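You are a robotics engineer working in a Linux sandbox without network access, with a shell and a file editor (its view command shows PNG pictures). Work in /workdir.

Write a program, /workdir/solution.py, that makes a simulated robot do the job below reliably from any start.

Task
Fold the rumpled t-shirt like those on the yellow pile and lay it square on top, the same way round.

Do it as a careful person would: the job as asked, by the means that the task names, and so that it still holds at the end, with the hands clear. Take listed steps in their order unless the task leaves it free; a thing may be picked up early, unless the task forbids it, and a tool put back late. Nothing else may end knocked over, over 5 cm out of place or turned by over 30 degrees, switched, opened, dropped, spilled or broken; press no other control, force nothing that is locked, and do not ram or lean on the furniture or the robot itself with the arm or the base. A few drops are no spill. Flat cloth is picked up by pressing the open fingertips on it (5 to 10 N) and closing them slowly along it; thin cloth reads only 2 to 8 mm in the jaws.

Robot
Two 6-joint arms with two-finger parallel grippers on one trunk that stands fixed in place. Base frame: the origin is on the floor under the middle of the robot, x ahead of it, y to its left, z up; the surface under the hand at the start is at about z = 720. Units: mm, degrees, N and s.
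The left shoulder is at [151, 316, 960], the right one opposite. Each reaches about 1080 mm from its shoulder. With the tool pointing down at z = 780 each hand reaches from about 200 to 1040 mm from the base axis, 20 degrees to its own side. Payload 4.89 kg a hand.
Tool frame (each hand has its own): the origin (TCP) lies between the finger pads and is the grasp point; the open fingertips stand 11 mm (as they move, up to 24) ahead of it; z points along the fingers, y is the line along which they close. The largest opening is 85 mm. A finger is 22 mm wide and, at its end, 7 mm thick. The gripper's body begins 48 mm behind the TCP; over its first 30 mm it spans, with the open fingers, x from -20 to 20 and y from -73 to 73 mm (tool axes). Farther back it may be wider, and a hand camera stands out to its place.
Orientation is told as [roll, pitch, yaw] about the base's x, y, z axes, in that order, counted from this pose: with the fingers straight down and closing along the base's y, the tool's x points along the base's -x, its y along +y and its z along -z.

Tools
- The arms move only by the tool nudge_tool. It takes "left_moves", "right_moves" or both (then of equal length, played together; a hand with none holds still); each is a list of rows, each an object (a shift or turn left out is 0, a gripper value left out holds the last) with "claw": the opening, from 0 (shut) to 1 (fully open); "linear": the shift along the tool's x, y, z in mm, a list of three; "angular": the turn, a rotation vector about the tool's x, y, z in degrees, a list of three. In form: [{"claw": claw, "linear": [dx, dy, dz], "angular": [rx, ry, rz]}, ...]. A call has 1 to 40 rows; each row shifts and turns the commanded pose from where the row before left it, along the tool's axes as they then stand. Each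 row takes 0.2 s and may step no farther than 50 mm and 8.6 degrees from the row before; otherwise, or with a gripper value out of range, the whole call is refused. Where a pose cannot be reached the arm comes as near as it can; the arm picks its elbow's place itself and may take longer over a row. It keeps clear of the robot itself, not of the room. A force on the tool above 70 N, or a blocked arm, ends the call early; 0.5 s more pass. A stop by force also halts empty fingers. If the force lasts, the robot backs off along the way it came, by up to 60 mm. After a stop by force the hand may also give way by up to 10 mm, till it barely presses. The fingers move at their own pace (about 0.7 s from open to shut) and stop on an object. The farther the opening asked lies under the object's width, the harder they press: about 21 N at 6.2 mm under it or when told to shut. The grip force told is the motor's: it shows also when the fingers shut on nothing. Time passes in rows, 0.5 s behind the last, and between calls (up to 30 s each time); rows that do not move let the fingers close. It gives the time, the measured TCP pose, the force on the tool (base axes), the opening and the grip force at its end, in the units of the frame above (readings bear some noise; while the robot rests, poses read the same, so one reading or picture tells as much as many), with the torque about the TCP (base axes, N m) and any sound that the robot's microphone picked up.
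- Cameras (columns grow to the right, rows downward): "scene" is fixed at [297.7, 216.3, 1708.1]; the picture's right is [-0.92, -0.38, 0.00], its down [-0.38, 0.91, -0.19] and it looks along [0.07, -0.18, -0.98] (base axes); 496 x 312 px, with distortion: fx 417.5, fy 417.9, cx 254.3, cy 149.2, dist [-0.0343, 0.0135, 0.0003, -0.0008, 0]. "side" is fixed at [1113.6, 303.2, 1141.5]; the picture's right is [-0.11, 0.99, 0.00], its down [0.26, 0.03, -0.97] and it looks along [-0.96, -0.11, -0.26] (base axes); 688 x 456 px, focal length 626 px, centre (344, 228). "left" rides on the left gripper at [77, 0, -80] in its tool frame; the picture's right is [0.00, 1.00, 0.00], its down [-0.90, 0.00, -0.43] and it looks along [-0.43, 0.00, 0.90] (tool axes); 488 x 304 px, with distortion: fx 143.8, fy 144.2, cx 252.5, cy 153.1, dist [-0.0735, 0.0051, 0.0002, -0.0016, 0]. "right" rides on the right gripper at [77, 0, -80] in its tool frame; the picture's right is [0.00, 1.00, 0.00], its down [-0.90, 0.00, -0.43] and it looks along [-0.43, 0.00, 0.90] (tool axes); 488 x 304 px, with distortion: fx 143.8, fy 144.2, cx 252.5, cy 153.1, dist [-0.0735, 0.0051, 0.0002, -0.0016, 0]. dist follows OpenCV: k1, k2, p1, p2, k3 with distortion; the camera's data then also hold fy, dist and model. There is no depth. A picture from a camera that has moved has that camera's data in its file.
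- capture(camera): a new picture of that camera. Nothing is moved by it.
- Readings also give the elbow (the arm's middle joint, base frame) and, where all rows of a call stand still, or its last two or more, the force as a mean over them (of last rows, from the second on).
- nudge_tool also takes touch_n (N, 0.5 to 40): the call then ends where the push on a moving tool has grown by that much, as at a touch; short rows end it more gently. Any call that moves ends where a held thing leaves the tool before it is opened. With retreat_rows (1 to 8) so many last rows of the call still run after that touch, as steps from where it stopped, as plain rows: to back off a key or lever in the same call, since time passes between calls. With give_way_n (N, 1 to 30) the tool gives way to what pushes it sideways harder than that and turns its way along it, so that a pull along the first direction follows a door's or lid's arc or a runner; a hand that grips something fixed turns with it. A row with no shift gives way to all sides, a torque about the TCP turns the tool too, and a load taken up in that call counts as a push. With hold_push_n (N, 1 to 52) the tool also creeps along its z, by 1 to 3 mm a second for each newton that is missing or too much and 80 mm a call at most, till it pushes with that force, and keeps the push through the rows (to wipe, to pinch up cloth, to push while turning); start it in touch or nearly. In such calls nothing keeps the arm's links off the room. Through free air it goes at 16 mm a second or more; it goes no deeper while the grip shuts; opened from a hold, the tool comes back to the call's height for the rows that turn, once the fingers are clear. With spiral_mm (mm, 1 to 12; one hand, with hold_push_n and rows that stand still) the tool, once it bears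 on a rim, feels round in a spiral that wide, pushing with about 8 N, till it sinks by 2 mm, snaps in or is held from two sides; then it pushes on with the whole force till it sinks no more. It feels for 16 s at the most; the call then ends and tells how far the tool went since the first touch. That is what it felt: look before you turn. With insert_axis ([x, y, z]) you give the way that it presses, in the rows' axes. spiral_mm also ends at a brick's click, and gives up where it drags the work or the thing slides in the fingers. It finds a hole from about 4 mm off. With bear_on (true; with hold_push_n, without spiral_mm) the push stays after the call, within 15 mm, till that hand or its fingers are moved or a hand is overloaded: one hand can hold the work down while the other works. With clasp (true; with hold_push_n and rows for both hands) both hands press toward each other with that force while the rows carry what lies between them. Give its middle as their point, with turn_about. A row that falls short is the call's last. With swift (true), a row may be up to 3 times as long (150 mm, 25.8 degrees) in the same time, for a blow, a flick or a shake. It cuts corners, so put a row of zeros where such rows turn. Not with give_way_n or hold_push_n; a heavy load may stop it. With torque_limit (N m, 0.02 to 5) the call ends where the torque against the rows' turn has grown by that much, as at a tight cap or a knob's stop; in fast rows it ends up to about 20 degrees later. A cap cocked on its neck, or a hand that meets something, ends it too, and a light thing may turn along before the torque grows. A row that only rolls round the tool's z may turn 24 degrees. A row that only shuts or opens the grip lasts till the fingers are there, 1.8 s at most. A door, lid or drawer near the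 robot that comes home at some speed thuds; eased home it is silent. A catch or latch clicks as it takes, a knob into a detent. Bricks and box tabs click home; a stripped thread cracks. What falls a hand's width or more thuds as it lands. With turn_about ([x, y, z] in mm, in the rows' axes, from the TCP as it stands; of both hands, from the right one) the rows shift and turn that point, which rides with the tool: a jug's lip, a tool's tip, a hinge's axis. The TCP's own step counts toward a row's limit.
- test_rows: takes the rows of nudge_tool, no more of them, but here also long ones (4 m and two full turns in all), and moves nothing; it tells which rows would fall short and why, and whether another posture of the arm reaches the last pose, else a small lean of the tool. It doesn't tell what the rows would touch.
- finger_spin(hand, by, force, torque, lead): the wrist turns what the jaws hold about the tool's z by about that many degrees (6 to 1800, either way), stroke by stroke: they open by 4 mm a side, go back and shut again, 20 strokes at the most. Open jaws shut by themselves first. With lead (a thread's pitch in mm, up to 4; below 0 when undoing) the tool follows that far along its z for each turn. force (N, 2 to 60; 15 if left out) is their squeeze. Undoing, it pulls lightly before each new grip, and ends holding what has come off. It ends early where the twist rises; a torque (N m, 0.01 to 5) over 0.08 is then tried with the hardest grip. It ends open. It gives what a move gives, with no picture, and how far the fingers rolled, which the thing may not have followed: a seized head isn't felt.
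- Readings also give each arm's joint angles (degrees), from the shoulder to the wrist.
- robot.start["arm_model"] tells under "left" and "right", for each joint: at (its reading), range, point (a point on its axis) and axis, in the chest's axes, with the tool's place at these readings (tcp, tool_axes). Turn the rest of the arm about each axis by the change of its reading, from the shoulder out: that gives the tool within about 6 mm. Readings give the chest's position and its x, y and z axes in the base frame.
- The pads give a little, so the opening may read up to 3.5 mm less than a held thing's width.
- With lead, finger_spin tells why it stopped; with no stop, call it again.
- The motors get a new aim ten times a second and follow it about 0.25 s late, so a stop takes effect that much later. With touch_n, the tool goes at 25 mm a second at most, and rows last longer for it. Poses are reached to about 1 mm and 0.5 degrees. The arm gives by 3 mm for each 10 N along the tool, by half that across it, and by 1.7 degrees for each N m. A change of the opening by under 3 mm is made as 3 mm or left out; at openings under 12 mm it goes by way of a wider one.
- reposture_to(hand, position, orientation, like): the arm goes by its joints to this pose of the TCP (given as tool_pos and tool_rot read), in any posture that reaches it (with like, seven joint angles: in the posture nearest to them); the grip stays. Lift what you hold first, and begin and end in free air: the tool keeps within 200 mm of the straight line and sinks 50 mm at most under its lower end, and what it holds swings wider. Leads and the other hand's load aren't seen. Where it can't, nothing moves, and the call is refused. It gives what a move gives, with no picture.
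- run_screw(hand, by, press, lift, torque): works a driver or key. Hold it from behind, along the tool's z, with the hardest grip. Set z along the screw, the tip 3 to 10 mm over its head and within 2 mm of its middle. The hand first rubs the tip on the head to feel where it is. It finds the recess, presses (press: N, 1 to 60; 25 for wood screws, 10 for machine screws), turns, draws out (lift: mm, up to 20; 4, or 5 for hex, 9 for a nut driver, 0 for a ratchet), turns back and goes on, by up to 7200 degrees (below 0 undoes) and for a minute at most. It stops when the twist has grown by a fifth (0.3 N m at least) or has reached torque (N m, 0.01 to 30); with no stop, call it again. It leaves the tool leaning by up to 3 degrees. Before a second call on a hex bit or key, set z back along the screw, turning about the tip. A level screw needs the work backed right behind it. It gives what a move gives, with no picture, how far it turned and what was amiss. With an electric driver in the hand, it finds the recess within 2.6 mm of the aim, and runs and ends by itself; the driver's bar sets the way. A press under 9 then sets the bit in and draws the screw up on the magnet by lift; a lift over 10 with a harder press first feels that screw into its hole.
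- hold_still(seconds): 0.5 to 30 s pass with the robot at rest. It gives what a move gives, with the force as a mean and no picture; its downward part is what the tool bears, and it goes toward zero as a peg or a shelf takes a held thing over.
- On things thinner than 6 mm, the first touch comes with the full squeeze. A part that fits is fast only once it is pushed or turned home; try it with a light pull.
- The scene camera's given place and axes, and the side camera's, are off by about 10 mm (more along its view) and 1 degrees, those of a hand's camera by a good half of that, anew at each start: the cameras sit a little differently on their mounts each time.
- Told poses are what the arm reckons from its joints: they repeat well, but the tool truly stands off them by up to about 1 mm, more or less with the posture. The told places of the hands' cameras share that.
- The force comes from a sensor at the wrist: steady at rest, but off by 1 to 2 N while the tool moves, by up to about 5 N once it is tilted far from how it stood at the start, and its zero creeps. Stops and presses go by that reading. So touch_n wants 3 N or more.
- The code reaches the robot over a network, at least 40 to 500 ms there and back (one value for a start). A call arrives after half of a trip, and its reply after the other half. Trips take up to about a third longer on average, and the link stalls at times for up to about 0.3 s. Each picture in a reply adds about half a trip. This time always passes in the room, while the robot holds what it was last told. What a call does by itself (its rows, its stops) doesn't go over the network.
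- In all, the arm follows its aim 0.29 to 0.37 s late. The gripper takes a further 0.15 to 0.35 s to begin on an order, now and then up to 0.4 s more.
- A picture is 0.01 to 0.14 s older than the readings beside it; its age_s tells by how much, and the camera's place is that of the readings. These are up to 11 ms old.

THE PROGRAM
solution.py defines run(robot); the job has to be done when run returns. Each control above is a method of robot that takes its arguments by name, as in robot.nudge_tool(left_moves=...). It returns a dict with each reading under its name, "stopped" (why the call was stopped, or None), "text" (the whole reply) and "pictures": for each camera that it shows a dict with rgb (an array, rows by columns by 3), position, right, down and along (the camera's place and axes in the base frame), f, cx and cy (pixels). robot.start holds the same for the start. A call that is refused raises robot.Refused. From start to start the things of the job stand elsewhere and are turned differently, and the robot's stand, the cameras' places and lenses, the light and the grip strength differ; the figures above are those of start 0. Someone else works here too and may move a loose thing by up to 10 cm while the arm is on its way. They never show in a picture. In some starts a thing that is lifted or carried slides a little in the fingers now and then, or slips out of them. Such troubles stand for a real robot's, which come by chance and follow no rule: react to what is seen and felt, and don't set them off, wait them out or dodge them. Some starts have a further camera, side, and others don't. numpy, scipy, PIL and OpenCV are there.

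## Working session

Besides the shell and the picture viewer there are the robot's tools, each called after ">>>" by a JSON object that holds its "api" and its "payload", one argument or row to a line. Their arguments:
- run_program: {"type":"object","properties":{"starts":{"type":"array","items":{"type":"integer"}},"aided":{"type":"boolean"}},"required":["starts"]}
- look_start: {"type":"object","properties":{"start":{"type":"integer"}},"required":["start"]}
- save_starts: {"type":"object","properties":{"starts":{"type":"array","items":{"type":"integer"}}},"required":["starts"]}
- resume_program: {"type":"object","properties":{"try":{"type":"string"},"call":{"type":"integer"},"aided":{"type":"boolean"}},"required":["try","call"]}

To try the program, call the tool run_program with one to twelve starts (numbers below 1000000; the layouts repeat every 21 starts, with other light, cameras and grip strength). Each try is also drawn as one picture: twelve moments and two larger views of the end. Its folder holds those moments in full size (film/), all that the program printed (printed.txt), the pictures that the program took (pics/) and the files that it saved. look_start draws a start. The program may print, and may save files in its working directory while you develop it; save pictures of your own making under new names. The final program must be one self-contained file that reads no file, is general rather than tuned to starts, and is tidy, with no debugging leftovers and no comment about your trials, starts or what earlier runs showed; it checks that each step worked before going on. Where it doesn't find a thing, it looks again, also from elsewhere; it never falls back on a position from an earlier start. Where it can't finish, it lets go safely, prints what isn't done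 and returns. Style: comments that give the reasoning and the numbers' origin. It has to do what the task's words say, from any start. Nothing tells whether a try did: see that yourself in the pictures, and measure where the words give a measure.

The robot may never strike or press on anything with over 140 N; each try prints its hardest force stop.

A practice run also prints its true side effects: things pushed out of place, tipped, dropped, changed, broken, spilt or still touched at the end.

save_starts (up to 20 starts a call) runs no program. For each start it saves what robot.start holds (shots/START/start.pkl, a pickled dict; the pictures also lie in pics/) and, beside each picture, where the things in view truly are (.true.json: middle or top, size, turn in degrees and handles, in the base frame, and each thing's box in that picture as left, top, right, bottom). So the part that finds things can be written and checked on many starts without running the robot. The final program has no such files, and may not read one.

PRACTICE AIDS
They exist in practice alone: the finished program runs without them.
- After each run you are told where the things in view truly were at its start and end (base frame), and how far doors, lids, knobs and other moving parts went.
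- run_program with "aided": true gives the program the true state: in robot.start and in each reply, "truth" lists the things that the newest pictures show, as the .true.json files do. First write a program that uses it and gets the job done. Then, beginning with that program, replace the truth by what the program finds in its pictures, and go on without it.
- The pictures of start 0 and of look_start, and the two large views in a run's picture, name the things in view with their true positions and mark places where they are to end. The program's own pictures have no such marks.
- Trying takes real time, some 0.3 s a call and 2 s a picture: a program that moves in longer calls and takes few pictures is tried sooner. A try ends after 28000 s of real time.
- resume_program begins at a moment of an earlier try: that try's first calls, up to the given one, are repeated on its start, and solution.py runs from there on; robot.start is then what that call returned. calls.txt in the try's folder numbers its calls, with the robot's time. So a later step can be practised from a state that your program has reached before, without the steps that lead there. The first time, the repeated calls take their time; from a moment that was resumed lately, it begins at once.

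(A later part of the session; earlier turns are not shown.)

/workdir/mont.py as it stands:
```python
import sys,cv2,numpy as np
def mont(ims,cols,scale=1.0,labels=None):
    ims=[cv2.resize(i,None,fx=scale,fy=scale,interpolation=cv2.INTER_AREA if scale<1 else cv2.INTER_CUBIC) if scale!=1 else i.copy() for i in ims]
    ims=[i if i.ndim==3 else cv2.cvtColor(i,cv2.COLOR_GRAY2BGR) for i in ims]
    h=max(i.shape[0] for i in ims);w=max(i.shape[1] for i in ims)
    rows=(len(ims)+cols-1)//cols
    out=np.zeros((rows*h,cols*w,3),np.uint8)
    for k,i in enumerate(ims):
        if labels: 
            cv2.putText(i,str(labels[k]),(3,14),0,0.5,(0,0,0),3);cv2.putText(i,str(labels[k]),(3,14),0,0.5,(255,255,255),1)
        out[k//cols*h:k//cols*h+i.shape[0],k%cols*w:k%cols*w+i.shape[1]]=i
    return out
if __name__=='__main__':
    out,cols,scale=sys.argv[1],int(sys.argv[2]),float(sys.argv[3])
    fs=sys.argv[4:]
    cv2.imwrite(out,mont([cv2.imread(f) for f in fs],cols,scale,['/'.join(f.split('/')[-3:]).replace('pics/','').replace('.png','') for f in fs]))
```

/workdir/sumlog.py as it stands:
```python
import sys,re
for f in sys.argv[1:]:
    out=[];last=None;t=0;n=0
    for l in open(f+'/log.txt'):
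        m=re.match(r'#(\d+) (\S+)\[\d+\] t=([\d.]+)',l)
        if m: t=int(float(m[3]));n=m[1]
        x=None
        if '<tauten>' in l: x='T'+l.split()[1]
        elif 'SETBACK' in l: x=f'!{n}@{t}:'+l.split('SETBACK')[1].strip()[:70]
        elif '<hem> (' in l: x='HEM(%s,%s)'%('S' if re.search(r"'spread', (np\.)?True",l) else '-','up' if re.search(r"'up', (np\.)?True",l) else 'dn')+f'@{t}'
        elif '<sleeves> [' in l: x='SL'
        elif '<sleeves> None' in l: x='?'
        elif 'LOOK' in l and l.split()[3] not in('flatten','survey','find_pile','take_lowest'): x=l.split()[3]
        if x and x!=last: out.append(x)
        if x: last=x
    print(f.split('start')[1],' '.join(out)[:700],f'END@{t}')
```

```bash
cd /workdir && ls runs/009_start74 runs/009_start74/film | head -120; cat runs/009_start74/log.txt | cut -c1-220 | tail -120
```

```text
runs/009_start74:
calls.txt
film
film.png
log.txt
look_002_survey_left.pkl
look_003_survey_right.pkl
look_005_survey_left.pkl
look_006_survey_right.pkl
look_008_survey_left.pkl
look_009_survey_right.pkl
look_011_survey_left.pkl
look_012_survey_right.pkl
look_014_find_pile_right.pkl
look_016_find_pile_right.pkl
look_018_flatten_left.pkl
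look_023_take_trailing_end_right.pkl
look_033_take_trailing_end_left.pkl
look_043_take_trailing_end_right.pkl
look_053_take_trailing_end_left.pkl
look_063_take_trailing_end_right.pkl
look_073_flatten_left.pkl
look_083_flatten_left.pkl
look_085_fold_side_left.pkl
look_092_fold_side_left.pkl
look_099_fold_in_half_left.pkl
look_106_check_pile_right.pkl
look_108_stack_left.pkl
look_116_fault_on_pile_right.pkl
look_118_fault_on_pile_right.pkl
look_121_oblique_right.pkl
pics
printed.txt
solution.py

runs/009_start74/film:
00_0s.png
01_20s.png
02_39s.png
03_70s.png
04_98s.png
05_118s.png
06_133s.png
07_162s.png
08_196s.png
09_233s.png
10_263s.png
11_310s.png
#31 release.let_go.move[5] t=61.3 w=454  l:[349,220,1148][0,0,-90] o60.3 F[0,0,-1]
  <place> ('[540,-165]', -90)
#32 stretch_out.trail.move[37] t=69.6 w=535  l:[614,274,1008][0,10,0] o85.3 F[0,1,-1] r:[540,-166,964][0,0,45] o4.3 F[0,0,0]
#33 LOOK left take_trailing_end [[509,-78,722],[535,-149,885],[505,-101,721],[587,131,721],[608,-7,721]] 0.22 966.0
  <assign> (214, {'left': ('[585,136,724]', -90, '[585,136,724]')})
#34 pinch.travel.move[12] t=72.9 w=572  l:[585,137,848][0,0,-90] o34.4 F[0,0,0]
#35 take.pinch.move[3] t=74.2 w=588  l:[586,136,748][0,0,-90] o34.4 F[0,0,1]
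#36 take_tip.take.pinch[7] t=77.8 w=658  l:[586,135,748][0,0,-90] o4.8 F[-1,0,7]
#37 flatten.stretch_out.move[12] t=80.8 w=699  l:[349,216,1127][0,0,-90] o4.8 F[0,0,-1] r:[382,-155,1128][0,0,90] o4.3 F[0,0,-1]
#38 stretch_out.tauten.move[3] t=84.4 w=736 stopped in row 3 (right hand): the force on the tool changed l:[345,279,1128][0,0,-90] o4.8 F[0,-3,-1] r:[388,-218,1129][0,0,90] o4.3 F[0,2,0]
#39 stretch_out.tauten.move[1] t=85.2 w=744  l:[345,274,1128][0,0,-90] o4.8 F[0,-1,-1] r:[387,-212,1129][0,0,90] o4.3 F[0,1,0]
  <tauten> 500
#40 flatten.stretch_out.move[3] t=86.7 w=761  l:[354,169,1128][0,0,-90] o4.8 F[0,0,0] r:[378,-109,1129][0,0,90] o4.3 F[0,0,0]
#41 release.let_go.move[5] t=89.3 w=794  r:[383,-159,1149][0,0,90] o60.3 F[0,0,0]
  <place> ('[540,345]', 90)
#42 stretch_out.trail.move[38] t=98.5 w=895  l:[540,346,965][0,0,-45] o4.8 F[0,0,-1] r:[612,-95,1007][0,10,0] o85.3 F[0,0,0]
#43 LOOK right take_trailing_end [[480,110,725],[575,31,722],[501,-3,721],[544,341,946],[527,222,723]] 0.22 958.0
  <assign> (248, {'right': ('[513,0,724]', 90, '[513,0,724]')})
#44 pinch.travel.move[12] t=101.8 w=943  r:[512,0,849][0,0,90] o34.4 F[0,-1,1]
#45 take.pinch.move[3] t=103.8 w=974  r:[514,0,748][0,0,90] o34.4 F[0,0,1]
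#46 take_tip.take.pinch[7] t=107.1 w=1029  r:[515,1,746][0,0,90] o4.3 F[0,-1,7]
#47 flatten.stretch_out.move[12] t=110.5 w=1093  l:[348,234,1129][0,0,-90] o4.8 F[0,-1,-1] r:[384,-175,1125][0,0,90] o4.3 F[0,0,0]
#48 stretch_out.tauten.move[2] t=113.8 w=1146 stopped in row 2 (left hand): the force on the tool changed  l:[344,290,1129][0,0,-90] o4.8 F[1,-3,-1] r:[388,-231,1128][0,0,90] o4.3 F[0,2,0]
#49 stretch_out.tauten.move[1] t=114.6 w=1155  l:[344,285,1129][0,0,-90] o4.8 F[0,-1,0] r:[388,-225,1128][0,0,90] o4.3 F[0,1,0]
  <tauten> 523
#50 flatten.stretch_out.move[3] t=115.8 w=1171  l:[353,170,1130][0,0,-90] o4.8 F[0,0,-1] r:[378,-110,1129][0,0,90] o4.3 F[0,0,0]
#51 release.let_go.move[5] t=118.3 w=1195  l:[350,219,1148][0,0,-90] o60.1 F[0,0,-1]
  <place> ('[540,-165]', -90)
#52 stretch_out.trail.move[37] t=126.4 w=1267  l:[613,275,1008][0,10,0] o84.8 F[0,1,-1] r:[539,-164,964][0,0,45] o4.3 F[0,0,0]
#53 LOOK left take_trailing_end [[590,106,722],[545,-50,721],[534,-167,931],[561,193,722],[537,-26,751]] 0.22 963.0
  <assign> (258, {'left': ('[545,188,724]', -90, '[545,188,724]')})
#54 pinch.travel.move[12] t=129.8 w=1294  l:[546,189,848][0,0,-90] o34.4 F[0,0,0]
#55 take.pinch.move[3] t=131.0 w=1303  l:[544,188,749][0,0,-90] o34.4 F[0,0,0]
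#56 take_tip.take.pinch[7] t=133.5 w=1326  l:[545,188,747][0,0,-90] o4.8 F[2,0,7]
#57 flatten.stretch_out.move[12] t=136.5 w=1362  l:[350,235,1127][0,0,-90] o4.8 F[1,0,0] r:[383,-175,1128][0,0,90] o4.3 F[1,0,-1]
#58 stretch_out.tauten.move[2] t=139.7 w=1390 stopped in row 2 (right hand): the force on the tool changed l:[344,290,1128][0,0,-90] o4.8 F[1,-3,0] r:[389,-229,1129][0,0,90] o4.3 F[0,2,0]
#59 stretch_out.tauten.move[1] t=140.7 w=1399  l:[345,284,1129][0,0,-90] o4.8 F[0,-1,-1] r:[388,-223,1129][0,0,90] o4.3 F[0,0,0]
  <tauten> 521
#60 flatten.stretch_out.move[3] t=141.9 w=1410  l:[353,170,1128][0,0,-90] o4.8 F[0,0,-1] r:[378,-108,1129][0,0,90] o4.3 F[0,0,0]
#61 release.let_go.move[5] t=144.3 w=1434  r:[383,-159,1148][0,0,90] o60.3 F[0,0,0]
  <place> ('[540,345]', 90)
#62 stretch_out.trail.move[38] t=153.5 w=1507  l:[540,344,964][0,0,-45] o4.8 F[0,0,0] r:[612,-96,1007][0,10,0] o85.3 F[0,-1,0]
#63 LOOK right take_trailing_end [[576,263,724],[592,25,723],[522,-54,723],[533,347,931],[487,203,745]] 0.29 958.0
  <assign> (290, {'right': ('[531,-41,724]', 90, '[531,-41,724]')})
#64 pinch.travel.move[12] t=157.7 w=1539  r:[532,-41,847][0,0,90] o34.0 F[0,0,0]
#65 take.pinch.move[3] t=158.9 w=1548  r:[530,-41,748][0,0,90] o34.0 F[0,0,0]
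#66 take_tip.take.pinch[7] t=162.4 w=1578  r:[531,-41,746][0,0,90] o3.2 F[1,-1,6]
#67 flatten.stretch_out.move[12] t=166.2 w=1616  l:[346,251,1127][0,0,-90] o4.3 F[0,0,-1] r:[388,-191,1126][0,0,90] o3.2 F[0,0,0]
#68 stretch_out.tauten.move[2] t=169.0 w=1638 stopped in row 2 (right hand): the force on the tool changed l:[343,296,1130][0,0,-90] o4.3 F[1,-2,-1] r:[390,-235,1129][0,0,90] o3.2 F[0,1,0]
#69 stretch_out.tauten.move[1] t=170.7 w=1651  l:[343,290,1129][0,0,-90] o4.3 F[1,-1,-1] r:[388,-230,1128][0,0,90] o3.2 F[0,1,0]
  <tauten> 533
#70 stretch_out.lay.move[13] t=173.9 w=1682  l:[741,324,751][0,0,-90] o4.3 F[0,-1,0] r:[786,-194,750][0,0,90] o3.2 F[0,0,1]
#71 release.let_go.move[6] t=176.2 w=1699  l:[771,328,819][0,0,-90] o23.7 F[0,0,-1] r:[818,-192,819][0,0,90] o24.4 F[0,0,0]
#72 view_over.travel.move[15] t=180.1 w=1705  l:[672,51,1138][0,10,0] o85.3 F[0,0,-1] r:[380,-442,1081][0,0,0] o85.3 F[0,0,0]
#73 LOOK left flatten [[433,239,722],[443,-107,730],[794,-200,728],[736,330,726],[662,56,728]] 0.71 744.0
  <hem> ('[432,65]', np.float64(1.4), 'spread', np.False_, 'up', np.True_, 'ink', np.float64(0.0), 'area', 129984.0)
  <place> ('[750,4]', -15)
  <assign> (181, {'right': ('[455,-91,724]', 92, '[704,-168,724]'), 'left': ('[445,225,724]', -88, '[796,175,724]')})
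  <assign> (181, {'right': ('[455,-91,724]', 92, '[704,-168,724]'), 'left': ('[445,225,724]', -88, '[796,175,724]')})
#74 pinch.travel.move[12] t=183.9 w=1710  l:[445,223,848][0,0,-88] o28.0 F[0,0,0] r:[455,-91,848][0,0,92] o28.4 F[0,-1,0]
#75 take.pinch.move[3] t=185.1 w=1714  l:[444,226,748][0,0,-88] o28.0 F[0,-1,0] r:[455,-91,748][0,0,92] o28.4 F[0,0,1]
#76 relay.take.pinch[6] t=192.5 w=1763  l:[445,225,747][0,0,-88] o3.2 F[2,-1,6] r:[456,-90,746][0,0,92] o2.4 F[1,0,7]
#77 lay_by_hem.relay.move[14] t=196.0 w=1795  l:[304,284,1221][0,0,-105] o3.2 F[0,-1,0] r:[223,-16,1222][0,0,75] o2.4 F[1,0,-1]
#78 relay.tauten.move[1] t=197.7 w=1807 stopped in row 1 (left hand): the force on the tool changed  l:[307,301,1224][0,0,-105] o3.2 F[0,-2,0] r:[219,-34,1223][0,0,75] o2.4 F[1,2,0]
#79 relay.tauten.move[1] t=198.5 w=1812  l:[305,296,1223][0,0,-105] o3.2 F[0,-1,-1] r:[220,-28,1223][0,1,75] o2.4 F[0,0,0]
  <tauten> 346
#80 relay.lay.move[16] t=202.4 w=1840  l:[793,164,752][0,0,-105] o3.2 F[0,0,1] r:[706,-158,750][0,0,75] o2.4 F[0,1,2]
#81 release.let_go.move[6] t=204.8 w=1854  l:[821,158,819][0,0,-105] o24.4 F[0,0,-1] r:[737,-166,818][0,0,75] o24.4 F[0,0,0]
#82 view_over.travel.move[17] t=209.0 w=1858  l:[597,64,1138][0,10,0] o85.3 F[0,0,-1] r:[378,-440,1084][0,0,0] o85.3 F[0,0,0]
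#83 LOOK left flatten [[822,156,733],[722,-177,728],[337,-134,721],[456,315,724],[313,116,723]] 0.95 747.0
  <hem> ('[773,-11]', np.float64(164.1), 'spread', True, 'up', False, 'ink', np.float64(0.0), 'area', 172588.0)
#84 view_over.travel.move[1] t=210.3 w=1863  l:[628,72,1138][0,10,0] o85.3 F[0,0,0] r:[380,-440,1084][0,0,0] o85.3 F[0,0,0]
#85 LOOK left fold_side [[822,156,733],[722,-177,728],[337,-134,721],[456,315,724],[313,116,723]] 0.95 747.0
  <assign> (56, {'left': ('[712,-161,724]', -16, '[748,-34,730]'), 'right': ('[355,-123,724]', -16, '[425,122,730]')})
#86 pinch.travel.move[9] t=213.2 w=1868  l:[710,-161,848][0,0,-16] o28.4 F[0,0,0] r:[354,-124,847][0,0,-16] o28.8 F[0,0,0]
#87 take.pinch.move[3] t=214.4 w=1873  l:[712,-160,749][0,0,-16] o28.4 F[0,0,0] r:[356,-122,748][0,0,-16] o28.8 F[0,-1,1]
#88 fold.take.pinch[6] t=217.2 w=1896  l:[713,-161,748][0,0,-16] o3.2 F[1,0,7] r:[356,-122,747][0,0,-16] o2.4 F[-1,-2,8]
#89 fold_side.fold.move[12] t=220.2 w=1919  l:[747,-34,752][0,0,-16] o3.2 F[0,-1,4] r:[424,122,753][0,0,-16] o2.4 F[0,-1,2]
#90 release.let_go.move[6] t=223.4 w=1943  l:[756,-5,822][0,0,-16] o24.4 F[0,0,0] r:[434,150,823][0,0,-16] o24.4 F[0,0,0]
#91 view_over.travel.move[17] t=227.5 w=1952  l:[627,75,1138][0,10,0] o84.8 F[0,0,-1] r:[381,-441,1082][0,0,0] o85.3 F[0,0,0]
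#92 LOOK left fold_side [[822,150,732],[764,-5,737],[408,137,736],[462,317,725],[315,112,722]] 0.7 756.0
  <side_edge> ([77.0, 102.0], 9)
  <assign> (73, {'right': ('[803,143,724]', -12, '[785,61,730]'), 'left': ('[475,298,724]', -12, '[423,54,730]')})
#93 pinch.travel.move[17] t=232.7 w=1956  l:[474,298,849][0,0,-12] o28.4 F[0,0,0] r:[801,141,846][4,-4,-12] o28.8 F[0,0,0]
#94 take.pinch.move[3] t=234.7 w=1966  l:[475,298,748][0,0,-12] o28.4 F[0,0,0] r:[802,142,748][3,-3,-12] o28.8 F[0,0,2]
#95 fold.take.pinch[6] t=237.8 w=1989  l:[476,298,747][0,0,-12] o2.0 F[2,0,5] r:[802,143,747][3,-3,-12] o2.4 F[-1,-1,7]
#96 fold_side.fold.move[12] t=240.8 w=2012  l:[423,53,754][0,0,-12] o2.0 F[2,1,6] r:[785,61,752][0,0,-12] o2.4 F[0,0,2]
#97 release.let_go.move[6] t=244.7 w=2042  l:[416,25,822][0,0,-12] o23.9 F[0,0,0] r:[779,32,822][0,0,-12] o24.4 F[0,0,0]
#98 view_over.travel.move[18] t=249.1 w=2047  l:[627,126,1138][0,10,0] o85.3 F[0,0,0] r:[379,-438,1085][0,0,0] o85.3 F[0,0,0]
#99 LOOK left fold_in_half [[793,50,733],[764,-4,736],[399,108,736],[407,43,745],[308,86,722]] 0.5 762.0
  <box> [542,47] 169.8 482 192 out 9 widths [185,196,191,179]
  <assign> (51, {'right': ('[752,-48,724]', 80, '[320,30,730]'), 'left': ('[786,87,724]', -100, '[336,168,730]')})
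#100 pinch.travel.move[14] t=253.7 w=2052  l:[786,86,848][0,0,-100] o28.0 F[0,-1,0] r:[751,-48,848][0,0,80] o27.6 F[0,0,0]
#101 take.pinch.move[3] t=255.8 w=2061  l:[786,87,749][0,0,-100] o28.0 F[0,-1,2] r:[752,-48,749][0,0,80] o27.6 F[-1,-1,4]
#102 fold.take.pinch[6] t=258.4 w=2082  l:[786,87,748][0,0,-100] o3.2 F[1,1,7] r:[752,-48,749][0,0,80] o2.8 F[-2,-1,8]
#103 fold_in_half.fold.move[21] t=263.2 w=2164  l:[336,169,754][0,0,-100] o2.8 F[1,0,1] r:[321,30,752][0,0,80] o2.8 F[2,0,5]
#104 release.let_go.move[6] t=267.2 w=2201  l:[307,172,823][0,0,-100] o23.9 F[0,0,-1] r:[291,35,822][0,0,80] o23.7 F[0,0,0]
#105 view_over.travel.move[16] t=271.1 w=2204  l:[379,440,1085][0,0,0] o85.3 F[0,0,0] r:[556,-318,986][0,10,0] o85.3 F[0,-1,0]
#106 LOOK right check_pile [[311,146,731],[323,85,728],[402,108,734],[407,42,743],[314,83,722]] 0.26 756.0
  <box> [484,-318] 1.2 233 211 out 2 widths [192,206,214,212]
  <check_pile> ('[484,-318]', np.float64(1.2), 233, 211, np.float64(774.0))
#107 view_over.travel.move[10] t=274.8 w=2208  l:[494,69,957][0,10,0] o85.3 F[0,0,-1] r:[379,-440,1083][0,0,0] o85.3 F[0,0,0]
#108 LOOK left stack [[311,146,731],[323,85,728],[402,108,734],[407,42,743],[314,83,722]] 0.26 756.0
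  <box> [426,72] 170.2 229 200 out 12 widths [201,199,203,194]
  <assign> (62, {'left': ('[536,135,724]', -100, '[482,-236,904]'), 'right': ('[508,-27,724]', 80, '[486,-400,904]')})
#109 pinch.travel.move[13] t=279.2 w=2212  l:[535,134,848][0,0,-100] o28.4 F[0,0,0] r:[509,-27,849][0,0,80] o28.0 F[0,0,0]
#110 take.pinch.move[3] t=280.4 w=2218  l:[537,135,751][0,0,-100] o28.8 F[-2,1,14] r:[509,-26,751][0,0,80] o28.0 F[-1,-2,10]
#111 stack.take.pinch[6] t=287.8 w=2317  l:[536,134,752][0,0,-100] o7.6 F[-1,1,7] r:[509,-26,752][0,0,80] o6.0 F[0,0,7]
#112 insist.stack.move[22] t=293.0 w=2384  l:[622,-231,1036][4,-4,-89] o3.6 F[0,-1,-1] r:[629,-396,1037][1,0,91] o5.6 F[0,0,0]
#113 insist.stack.move[17] t=297.1 w=2450  l:[375,-240,820][0,0,-89] o3.6 F[0,0,3] r:[380,-403,818][0,0,91] o5.6 F[0,0,4]
#114 stack.let_go.move[6] t=300.2 w=2472  l:[484,-236,926][0,0,-89] o23.7 F[0,0,0] r:[486,-399,927][0,0,91] o23.7 F[-1,0,0]
#115 view_over.travel.move[16] t=304.2 w=2476  l:[379,438,1084][0,0,0] o85.3 F[0,0,0] r:[555,-188,987][0,10,0] o85.3 F[0,-2,0]
#116 LOOK right fault_on_pile [[586,-221,793],[584,-367,788],[528,-291,796],[513,-349,789],[604,-344,783]] 0.3 813.0
#117 view_over.travel.move[3] t=305.5 w=2478  l:[381,440,1084][0,0,0] o85.3 F[0,0,0] r:[555,-318,987][0,10,0] o85.3 F[0,0,1]
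#118 LOOK right fault_on_pile [[586,-221,793],[584,-367,788],[528,-291,796],[513,-349,789],[604,-344,783]] 0.3 813.0
  <fault_on_pile> ('the shirt does not lie square on the pile', 'h,agree,match,along,across,angle,beyond', [34.0, 0.93, 0.72, 9.52, -21.64, -2.0, 16.31])
#119 leave.travel.move[6] t=307.6 w=2482  l:[380,440,1084][0,0,0] o85.3 F[0,0,0] r:[380,-439,1084][0,0,0] o85.3 F[0,0,0]
PILE [('[485,-319,772]', -88.0), ('[486,-316,751]', -87.0), ('[490,-323,730]', -90.0)]
#120 travel.move[10] t=310.2 w=2485  r:[503,-72,846][-45,1,0] o85.3 F[-1,-4,-2]
#121 LOOK right oblique [[586,-221,793],[584,-367,788],[528,-291,796],[513,-349,789],[604,-344,783]] 0.3 813.0
```

```bash
cd /workdir && python3 sumlog.py runs/009_start* ; S="74 79 80 81 63 69 73 76"; F=""; for s in $S; do F="$F $(ls runs/009_start$s/look_*fault_on_pile*.pkl | sed -n 2p)"; done; python3 v.py tmp/a.png 4 1 p $F; F=""; for s in $S; do F="$F $(ls runs/009_start$s/look_*_stack_*.pkl | tail -1)"; done; python3 v.py tmp/b.png 4 1 z $F
```

```text
63 ? take_trailing_end T507 take_trailing_end T533 HEM(-,dn)@102 T345 HEM(S,up)@131 T346 HEM(S,dn)@159 fold_side fold_in_half check_pile stack fault_on_pile oblique !105@275:a pinch took no cloth !109@282:a pinch took no cloth !113@291:a pinch took no cloth END@291
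66 ? take_trailing_end T398 take_trailing_end !38@93:the cloth has left a hand TSETBACK !38@93:the cloth has left a hand take_trailing_end T456 take_trailing_end T564 SL T524 HEM(-,dn)@191 T351 HEM(S,up)@226 T346 HEM(S,dn)@259 fold_side !103@299:stopped in row 4 (right hand): the held thing left the tool; the comma ? take_trailing_end T423 take_trailing_end T468 take_trailing_end T456 take_trailing_end T537 SL T424 !162@486:the shirt is not spread out END@493
69 ? take_trailing_end T440 take_trailing_end T529 ? take_trailing_end T564 SL T525 HEM(-,up)@171 T346 HEM(-,dn)@201 T351 HEM(S,dn)@230 fold_side fold_in_half check_pile stack fault_on_pile oblique END@343
73 ? take_trailing_end T461 take_trailing_end T554 ? take_trailing_end T522 take_trailing_end T565 ? take_trailing_end T541 SL T524 HEM(-,dn)@282 T352 HEM(S,up)@317 T346 HEM(S,dn)@348 fold_side fold_in_half !137@406:a pinch took no cloth fold_in_half check_pile stack fault_on_pile oblique END@480
74 ? take_trailing_end T426 take_trailing_end T500 take_trailing_end T523 take_trailing_end T521 take_trailing_end T533 HEM(-,up)@180 T346 HEM(S,dn)@209 fold_side fold_in_half check_pile stack fault_on_pile oblique END@310
75 ? take_trailing_end T411 take_trailing_end T489 take_trailing_end T545 ? take_trailing_end T468 take_trailing_end T559 ? take_trailing_end T512 take_trailing_end T535 HEM(-,up)@313 T351 HEM(S,up)@344 T346 HEM(-,up)@374 T352 !137@403:the shirt is not spread out END@410
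76 ? take_trailing_end T475 take_trailing_end T564 SL T515 HEM(-,dn)@134 T345 HEM(S,up)@162 T348 HEM(S,dn)@195 fold_side fold_in_half check_pile stack fault_on_pile oblique END@301
78 ? take_trailing_end T386 take_trailing_end T510 take_trailing_end T563 ? take_trailing_end T539 ? take_trailing_end T512 take_trailing_end T564 SL T525 HEM(-,dn)@335 T341 HEM(S,up)@371 T342 !125@401:the shirt is not spread out END@408
79 ? take_trailing_end !28@64:stopped in row 2 (left hand): the held thing left the tool; the comman TSETBACK !28@64:stopped in row 2 (left hand): the held thing left the tool; the comman take_trailing_end !37@97:the cloth has left a hand TSETBACK !37@97:the cloth has left a hand take_trailing_end T471 take_trailing_end T562 SL T524 HEM(-,up)@205 T344 HEM(S,dn)@230 fold_side fold_in_half check_pile stack fault_on_pile oblique END@353
80 ? take_trailing_end T425 take_trailing_end !39@108:the cloth has left a hand TSETBACK !39@108:the cloth has left a hand take_trailing_end T542 HEM(-,dn)@149 T339 HEM(S,up)@185 T344 HEM(S,dn)@220 fold_side fold_in_half check_pile stack fault_on_pile oblique END@351
81 ? take_trailing_end T442 take_trailing_end T542 SL T523 HEM(-,dn)@135 T348 HEM(S,up)@166 T345 HEM(S,dn)@194 fold_side fold_in_half check_pile stack fault_on_pile oblique END@309
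83 ? take_trailing_end T399 take_trailing_end T496 take_trailing_end T526 SL T479 SL T475 SL !83@241:stopped in row 6 (left hand): the force on the tool passed its limit a SL !91@262:stopped in row 8 (left hand): the force on the tool passed its limit a SL !99@284:stopped in row 10 (left hand): the force on the tool passed its limit  SL T478 SL T479 SL T495 ? !142@413:the shirt is not spread out END@421
```

View /workdir/tmp/a.png

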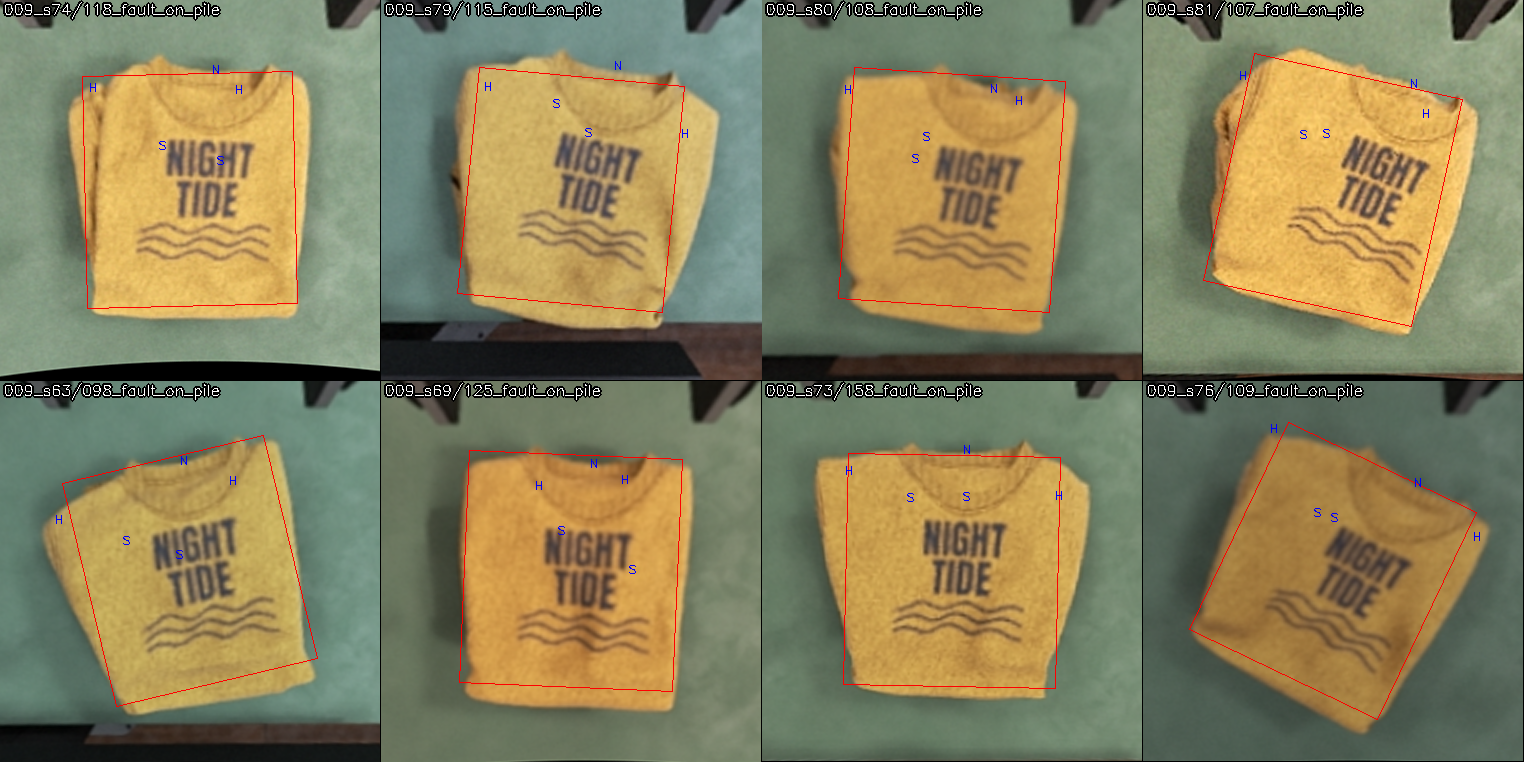

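View /workdir/tmp/b.png

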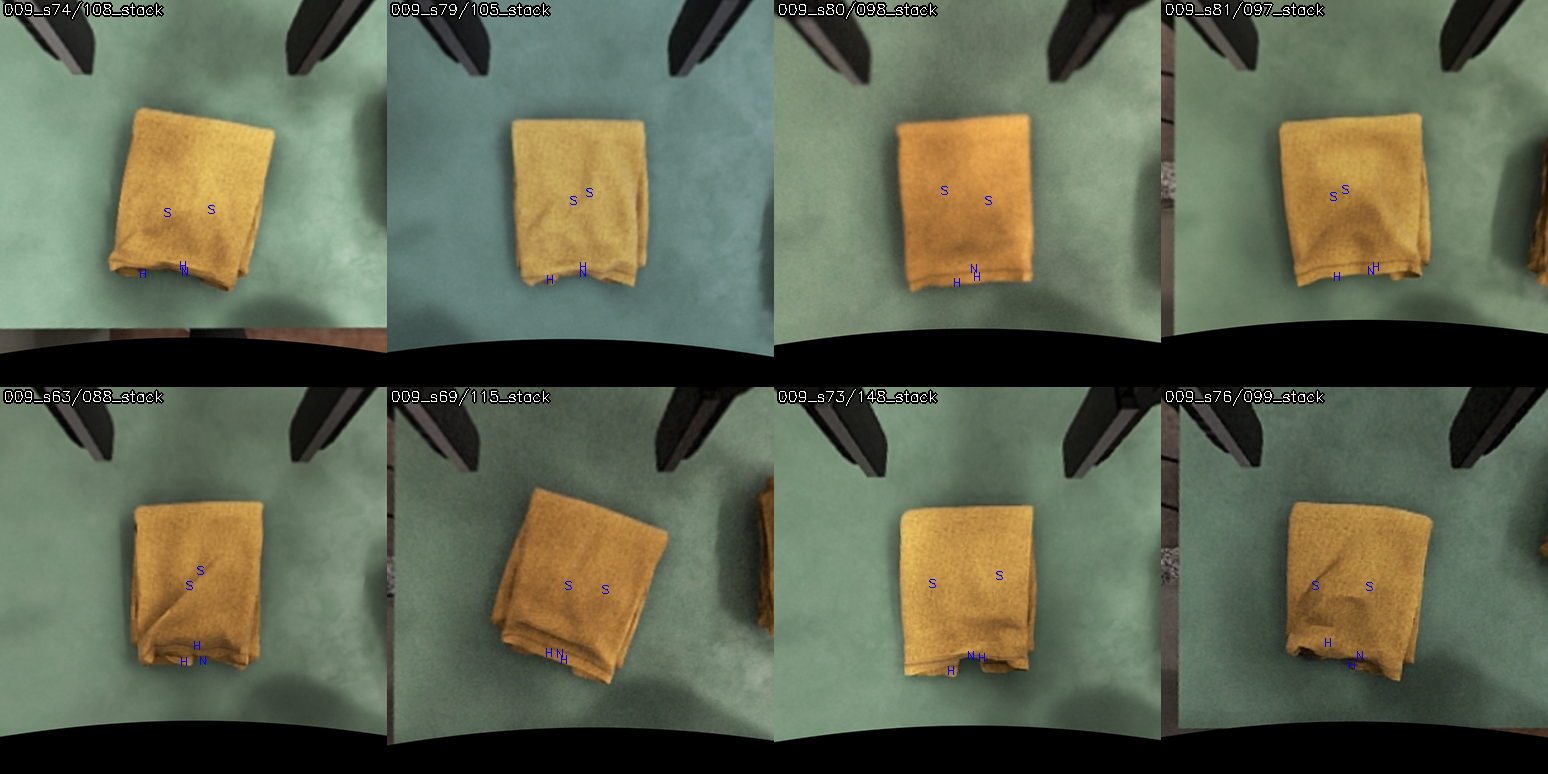

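```bash
cd /workdir && sed -n '/oblique/,$p' runs/009_start63/log.txt | cut -c1-200; grep -n "LOOK" runs/009_start63/log.txt | cut -c1-150 | tail -12; head -5 runs/009_start63/calls.txt; sed -n 76,92p runs/009_start63/calls.txt | cut -c1-150; for s in 63 74 76 81 69 80 79 73; do echo $s $(ls runs/009_start$s/pics | sed 's/.*_//' | sort | uniq -c); done; for s in 63 74 76 81 69 80 79 73; do grep -A2 "stack.take.pinch" runs/009_start$s/log.txt | cut -c1-200; done
```

```text
#101 LOOK right oblique [[421,-198,752],[460,-372,786],[386,-319,787],[400,-266,791],[480,-323,784]] 0.3 820.0
  <assign> (226, {'right': ('[418,-317,831]', 14, '[418,-317,831]')})
#102 pinch.travel.move[8] t=268.3 w=1785  r:[419,-318,955][1,0,14] o42.5 F[0,0,0]
#103 take.pinch.move[3] t=269.7 w=1787  r:[417,-317,854][0,0,14] o42.5 F[0,0,0]
#104 take_off_pile.take.pinch[8] t=273.4 w=1806  r:[418,-317,840][0,0,14] o0.0 F[0,0,0]
#105 release.let_go.move[3] t=275.4 w=1818  r:[418,-317,910][0,0,13] o42.5 F[0,0,-1]
  <pinch> SETBACK a pinch took no cloth
  <take> SETBACK a pinch took no cloth
  <assign> (226, {'right': ('[418,-317,831]', 14, '[418,-317,831]')})
#106 pinch.travel.move[2] t=276.6 w=1819  r:[418,-318,955][0,0,14] o50.5 F[0,0,0]
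#107 take.pinch.move[3] t=278.0 w=1821  r:[417,-317,855][0,0,14] o50.5 F[0,0,0]
#108 take_off_pile.take.pinch[9] t=280.8 w=1823  r:[417,-318,848][0,0,14] o0.0 F[0,0,0]
#109 release.let_go.move[3] t=282.8 w=1826  r:[417,-317,918][0,0,13] o49.5 F[0,0,-1]
  <pinch> SETBACK a pinch took no cloth
  <take> SETBACK a pinch took no cloth
  <assign> (226, {'right': ('[418,-317,831]', 14, '[418,-317,831]')})
#110 pinch.travel.move[1] t=284.5 w=1828  r:[418,-318,955][0,0,14] o57.5 F[0,0,-1]
#111 take.pinch.move[3] t=285.9 w=1829  r:[418,-317,855][0,0,14] o57.5 F[0,0,0]
#112 take_off_pile.take.pinch[10] t=289.5 w=1838  r:[418,-317,843][0,0,14] o0.0 F[0,0,1]
#113 release.let_go.move[3] t=291.7 w=1843  r:[418,-317,913][0,0,14] o58.5 F[0,0,0]
  <pinch> SETBACK a pinch took no cloth
  <take> SETBACK a pinch took no cloth
Traceback (most recent call last):
  File "solution.py", line 1389, in run
    job.insist(job.take_off_pile); job.stretch_out(); job.look(); job.check_pile()
    ~~~~~~~~~~^^^^^^^^^^^^^^^^^^^
  File "solution.py", line 1007, in insist
    return step(*arguments)
  File "solution.py", line 1234, in take_off_pile
    self.take([[[Way(at_height(pile.frame.point(50, 0), pile.top + 55), pile.frame.angle + turn)]] for turn in (0, 90)], 14)
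    ~~~~~~~~~^^^^^^^^^^^^^^^^^^^^^^^^^^^^^^^^^^^^^^^^^^^^^^^^^^^^^^^^^^^^^^^^^^^^^^^^^^^^^^^^^^^^^^^^^^^^^^^^^^^^^^^^^^^^^^^
  File "solution.py", line 1349, in traced
    try: r=f(self,*a,**k)
           ~^^^^^^^^^^^^^
  File "solution.py", line 988, in take
    self.hands.pinch({h: track[0] for h, track in tracks.items()}, self.bite() + extra_width)
    ~~~~~~~~~~~~~~~~^^^^^^^^^^^^^^^^^^^^^^^^^^^^^^^^^^^^^^^^^^^^^^^^^^^^^^^^^^^^^^^^^^^^^^^^^
  File "solution.py", line 1349, in traced
    try: r=f(self,*a,**k)
           ~^^^^^^^^^^^^^
  File "solution.py", line 372, in pinch
    raise Miss(trouble or "a pinch took no cloth")
<run_path>.Miss: a pinch took no cloth

44:#33 LOOK left take_trailing_end [[561,-142,721],[519,79,732],[607,143,732],[560,-224,938],[479,-98,750]] 0.29 954.0
56:#43 LOOK left flatten [[411,-160,722],[396,184,725],[727,295,734],[725,-192,729],[605,48,726]] 0.7 748.0
71:#53 LOOK left flatten [[721,355,738],[382,329,736],[321,-31,721],[777,-21,734],[547,-115,722]] 0.92 750.0
86:#63 LOOK left flatten [[768,274,740],[782,-59,732],[460,-128,721],[420,293,721],[310,78,722]] 0.94 752.0
89:#65 LOOK left fold_side [[768,274,740],[782,-59,732],[460,-128,721],[420,293,721],[310,78,722]] 0.94 752.0
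97:#72 LOOK left fold_side [[779,265,738],[774,97,728],[447,99,741],[427,292,721],[313,86,724]] 0.69 749.0
106:#79 LOOK left fold_in_half [[773,92,744],[774,75,731],[451,72,730],[430,87,752],[314,63,722]] 0.47 765.0
115:#86 LOOK right check_pile [[308,96,726],[332,76,738],[445,71,731],[423,87,749],[310,67,722]] 0.24 766.0
119:#88 LOOK left stack [[308,96,726],[332,76,738],[445,71,731],[423,87,749],[310,67,722]] 0.24 766.0
129:#96 LOOK right fault_on_pile [[421,-198,752],[460,-372,786],[386,-319,787],[400,-266,791],[480,-323,784]] 0.3 820.0
131:#98 LOOK right fault_on_pile [[421,-198,752],[460,-372,786],[386,-319,787],[400,-266,791],[480,-323,784]] 0.3 820.0
136:#101 LOOK right oblique [[421,-198,752],[460,-372,786],[386,-319,787],[400,-266,791],[480,-323,784]] 0.3 820.0
1 2.5 s nudge_tool
2 2.7 s capture
3 3.0 s capture
4 6.3 s nudge_tool
5 6.5 s capture
76 193.4 s nudge_tool
77 197.4 s nudge_tool
78 201.4 s nudge_tool
79 201.6 s capture
80 206.7 s nudge_tool
81 208.1 s nudge_tool
82 210.9 s nudge_tool
83 215.7 s nudge_tool
84 220.0 s nudge_tool
85 223.8 s nudge_tool
86 224.0 s capture
87 227.1 s nudge_tool
88 227.3 s capture
89 231.9 s nudge_tool
90 233.3 s nudge_tool
91 241.0 s nudge_tool
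92 246.7 s nudge_tool
63 14 left.json 14 left.png 12 right.json 12 right.png 1 scene.json 1 scene.png 1 side.json 1 side.png
74 14 left.json 14 left.png 14 right.json 14 right.png 1 scene.json 1 scene.png 1 side.json 1 side.png
76 16 left.json 16 left.png 12 right.json 12 right.png 1 scene.json 1 scene.png 1 side.json 1 side.png
81 15 left.json 15 left.png 12 right.json 12 right.png 1 scene.json 1 scene.png 1 side.json 1 side.png
69 19 left.json 19 left.png 12 right.json 12 right.png 1 scene.json 1 scene.png 1 side.json 1 side.png
80 15 left.json 15 left.png 12 right.json 12 right.png 1 scene.json 1 scene.png 1 side.json 1 side.png
79 9 left.json 9 left.png 19 right.json 19 right.png 1 scene.json 1 scene.png 1 side.json 1 side.png
73 22 left.json 22 left.png 13 right.json 13 right.png 1 scene.json 1 scene.png 1 side.json 1 side.png
#91 stack.take.pinch[6] t=241.0 w=1627  l:[527,148,752][0,0,-90] o2.0 F[0,-2,7] r:[525,-1,752][0,0,90] o7.5 F[-1,1,7]
#92 insist.stack.move[20] t=246.7 w=1688  l:[486,-225,1041][0,0,-77] o2.0 F[0,0,0] r:[522,-366,1044][0,0,104] o7.2 F[0,0,0]
#93 insist.stack.move[17] t=250.9 w=1737  l:[255,-280,820][-22,0,-76] o2.0 F[1,0,1] r:[287,-426,821][15,0,104] o7.2 F[0,0,2]
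#111 stack.take.pinch[6] t=287.8 w=2317  l:[536,134,752][0,0,-100] o7.6 F[-1,1,7] r:[509,-26,752][0,0,80] o6.0 F[0,0,7]
#112 insist.stack.move[22] t=293.0 w=2384  l:[622,-231,1036][4,-4,-89] o3.6 F[0,-1,-1] r:[629,-396,1037][1,0,91] o5.6 F[0,0,0]
#113 insist.stack.move[17] t=297.1 w=2450  l:[375,-240,820][0,0,-89] o3.6 F[0,0,3] r:[380,-403,818][0,0,91] o5.6 F[0,0,4]
#102 stack.take.pinch[6] t=278.8 w=2104  l:[493,151,753][0,0,-93] o6.4 F[2,-1,7] r:[483,-14,751][0,0,87] o7.6 F[-1,1,8]
#103 insist.stack.move[24] t=284.5 w=2191  l:[655,-294,1036][18,-8,-117] o2.8 F[1,0,-2] r:[588,-450,1042][0,0,64] o3.6 F[0,0,0]
#104 insist.stack.move[17] t=288.6 w=2234  l:[436,-194,820][0,0,-115] o2.8 F[0,0,0] r:[364,-344,823][0,0,65] o3.6 F[1,-1,2]
#100 stack.take.pinch[6] t=283.1 w=1988  l:[525,160,753][0,0,-84] o6.7 F[1,0,7] r:[542,-9,752][0,0,96] o8.1 F[-1,0,7]
#101 insist.stack.move[20] t=288.8 w=2064  l:[565,-243,1038][0,0,-103] o2.0 F[0,0,0] r:[528,-406,1041][0,1,77] o4.8 F[0,-1,0]
#102 insist.stack.move[17] t=293.9 w=2170  l:[323,-190,819][0,0,-102] o2.0 F[0,0,1] r:[291,-352,820][9,5,78] o4.5 F[0,0,5]
#118 stack.take.pinch[6] t=321.6 w=2270  l:[547,113,752][0,0,-109] o7.2 F[0,0,7] r:[493,-45,751][0,0,71] o8.0 F[1,-1,7]
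#119 insist.stack.move[21] t=326.7 w=2322  l:[608,-218,1041][1,-1,-93] o3.5 F[0,0,-2] r:[602,-387,1042][0,0,87] o7.2 F[1,0,-1]
#120 insist.stack.move[17] t=330.8 w=2363  l:[362,-208,822][0,0,-92] o3.5 F[1,0,1] r:[354,-375,823][0,0,87] o7.2 F[0,0,2]
#101 stack.take.pinch[6] t=323.5 w=2466  l:[514,119,752][0,0,-86] o6.8 F[0,0,7] r:[524,-34,753][0,0,94] o8.4 F[0,1,7]
#102 insist.stack.move[20] t=329.0 w=2551  l:[527,-293,1044][2,-3,-94] o3.2 F[0,0,0] r:[516,-447,1045][0,0,86] o6.8 F[1,0,0]
#103 insist.stack.move[17] t=334.1 w=2656  l:[290,-276,816][-30,0,-94] o3.2 F[1,0,3] r:[280,-431,817][30,0,86] o6.0 F[-1,-1,6]
#108 stack.take.pinch[6] t=328.9 w=2426  l:[522,71,753][0,0,-90] o7.6 F[0,0,7] r:[524,-79,752][0,0,90] o7.6 F[0,0,7]
#109 insist.stack.move[21] t=334.7 w=2512  l:[485,-360,1034][5,-8,-96] o3.9 F[0,1,0] r:[473,-512,1036][0,0,84] o3.9 F[0,1,-1]
#110 insist.stack.move[17] t=339.7 w=2570  l:[257,-341,817][-30,0,-96] o3.6 F[1,-1,3] r:[243,-490,818][30,0,85] o3.9 F[-1,0,2]
#151 stack.take.pinch[6] t=454.8 w=2920  l:[530,206,752][0,0,-89] o7.6 F[2,-2,6] r:[534,52,752][-1,0,91] o6.5 F[0,0,8]
#152 insist.stack.move[21] t=460.8 w=2947  l:[558,-216,1045][0,0,-91] o1.9 F[0,-1,0] r:[556,-368,1049][0,0,89] o2.7 F[-1,0,0]
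#153 insist.stack.move[18] t=465.2 w=2968  l:[313,-211,818][-15,0,-91] o1.9 F[0,-1,2] r:[307,-364,819][8,2,89] o2.7 F[-1,-1,4]
```

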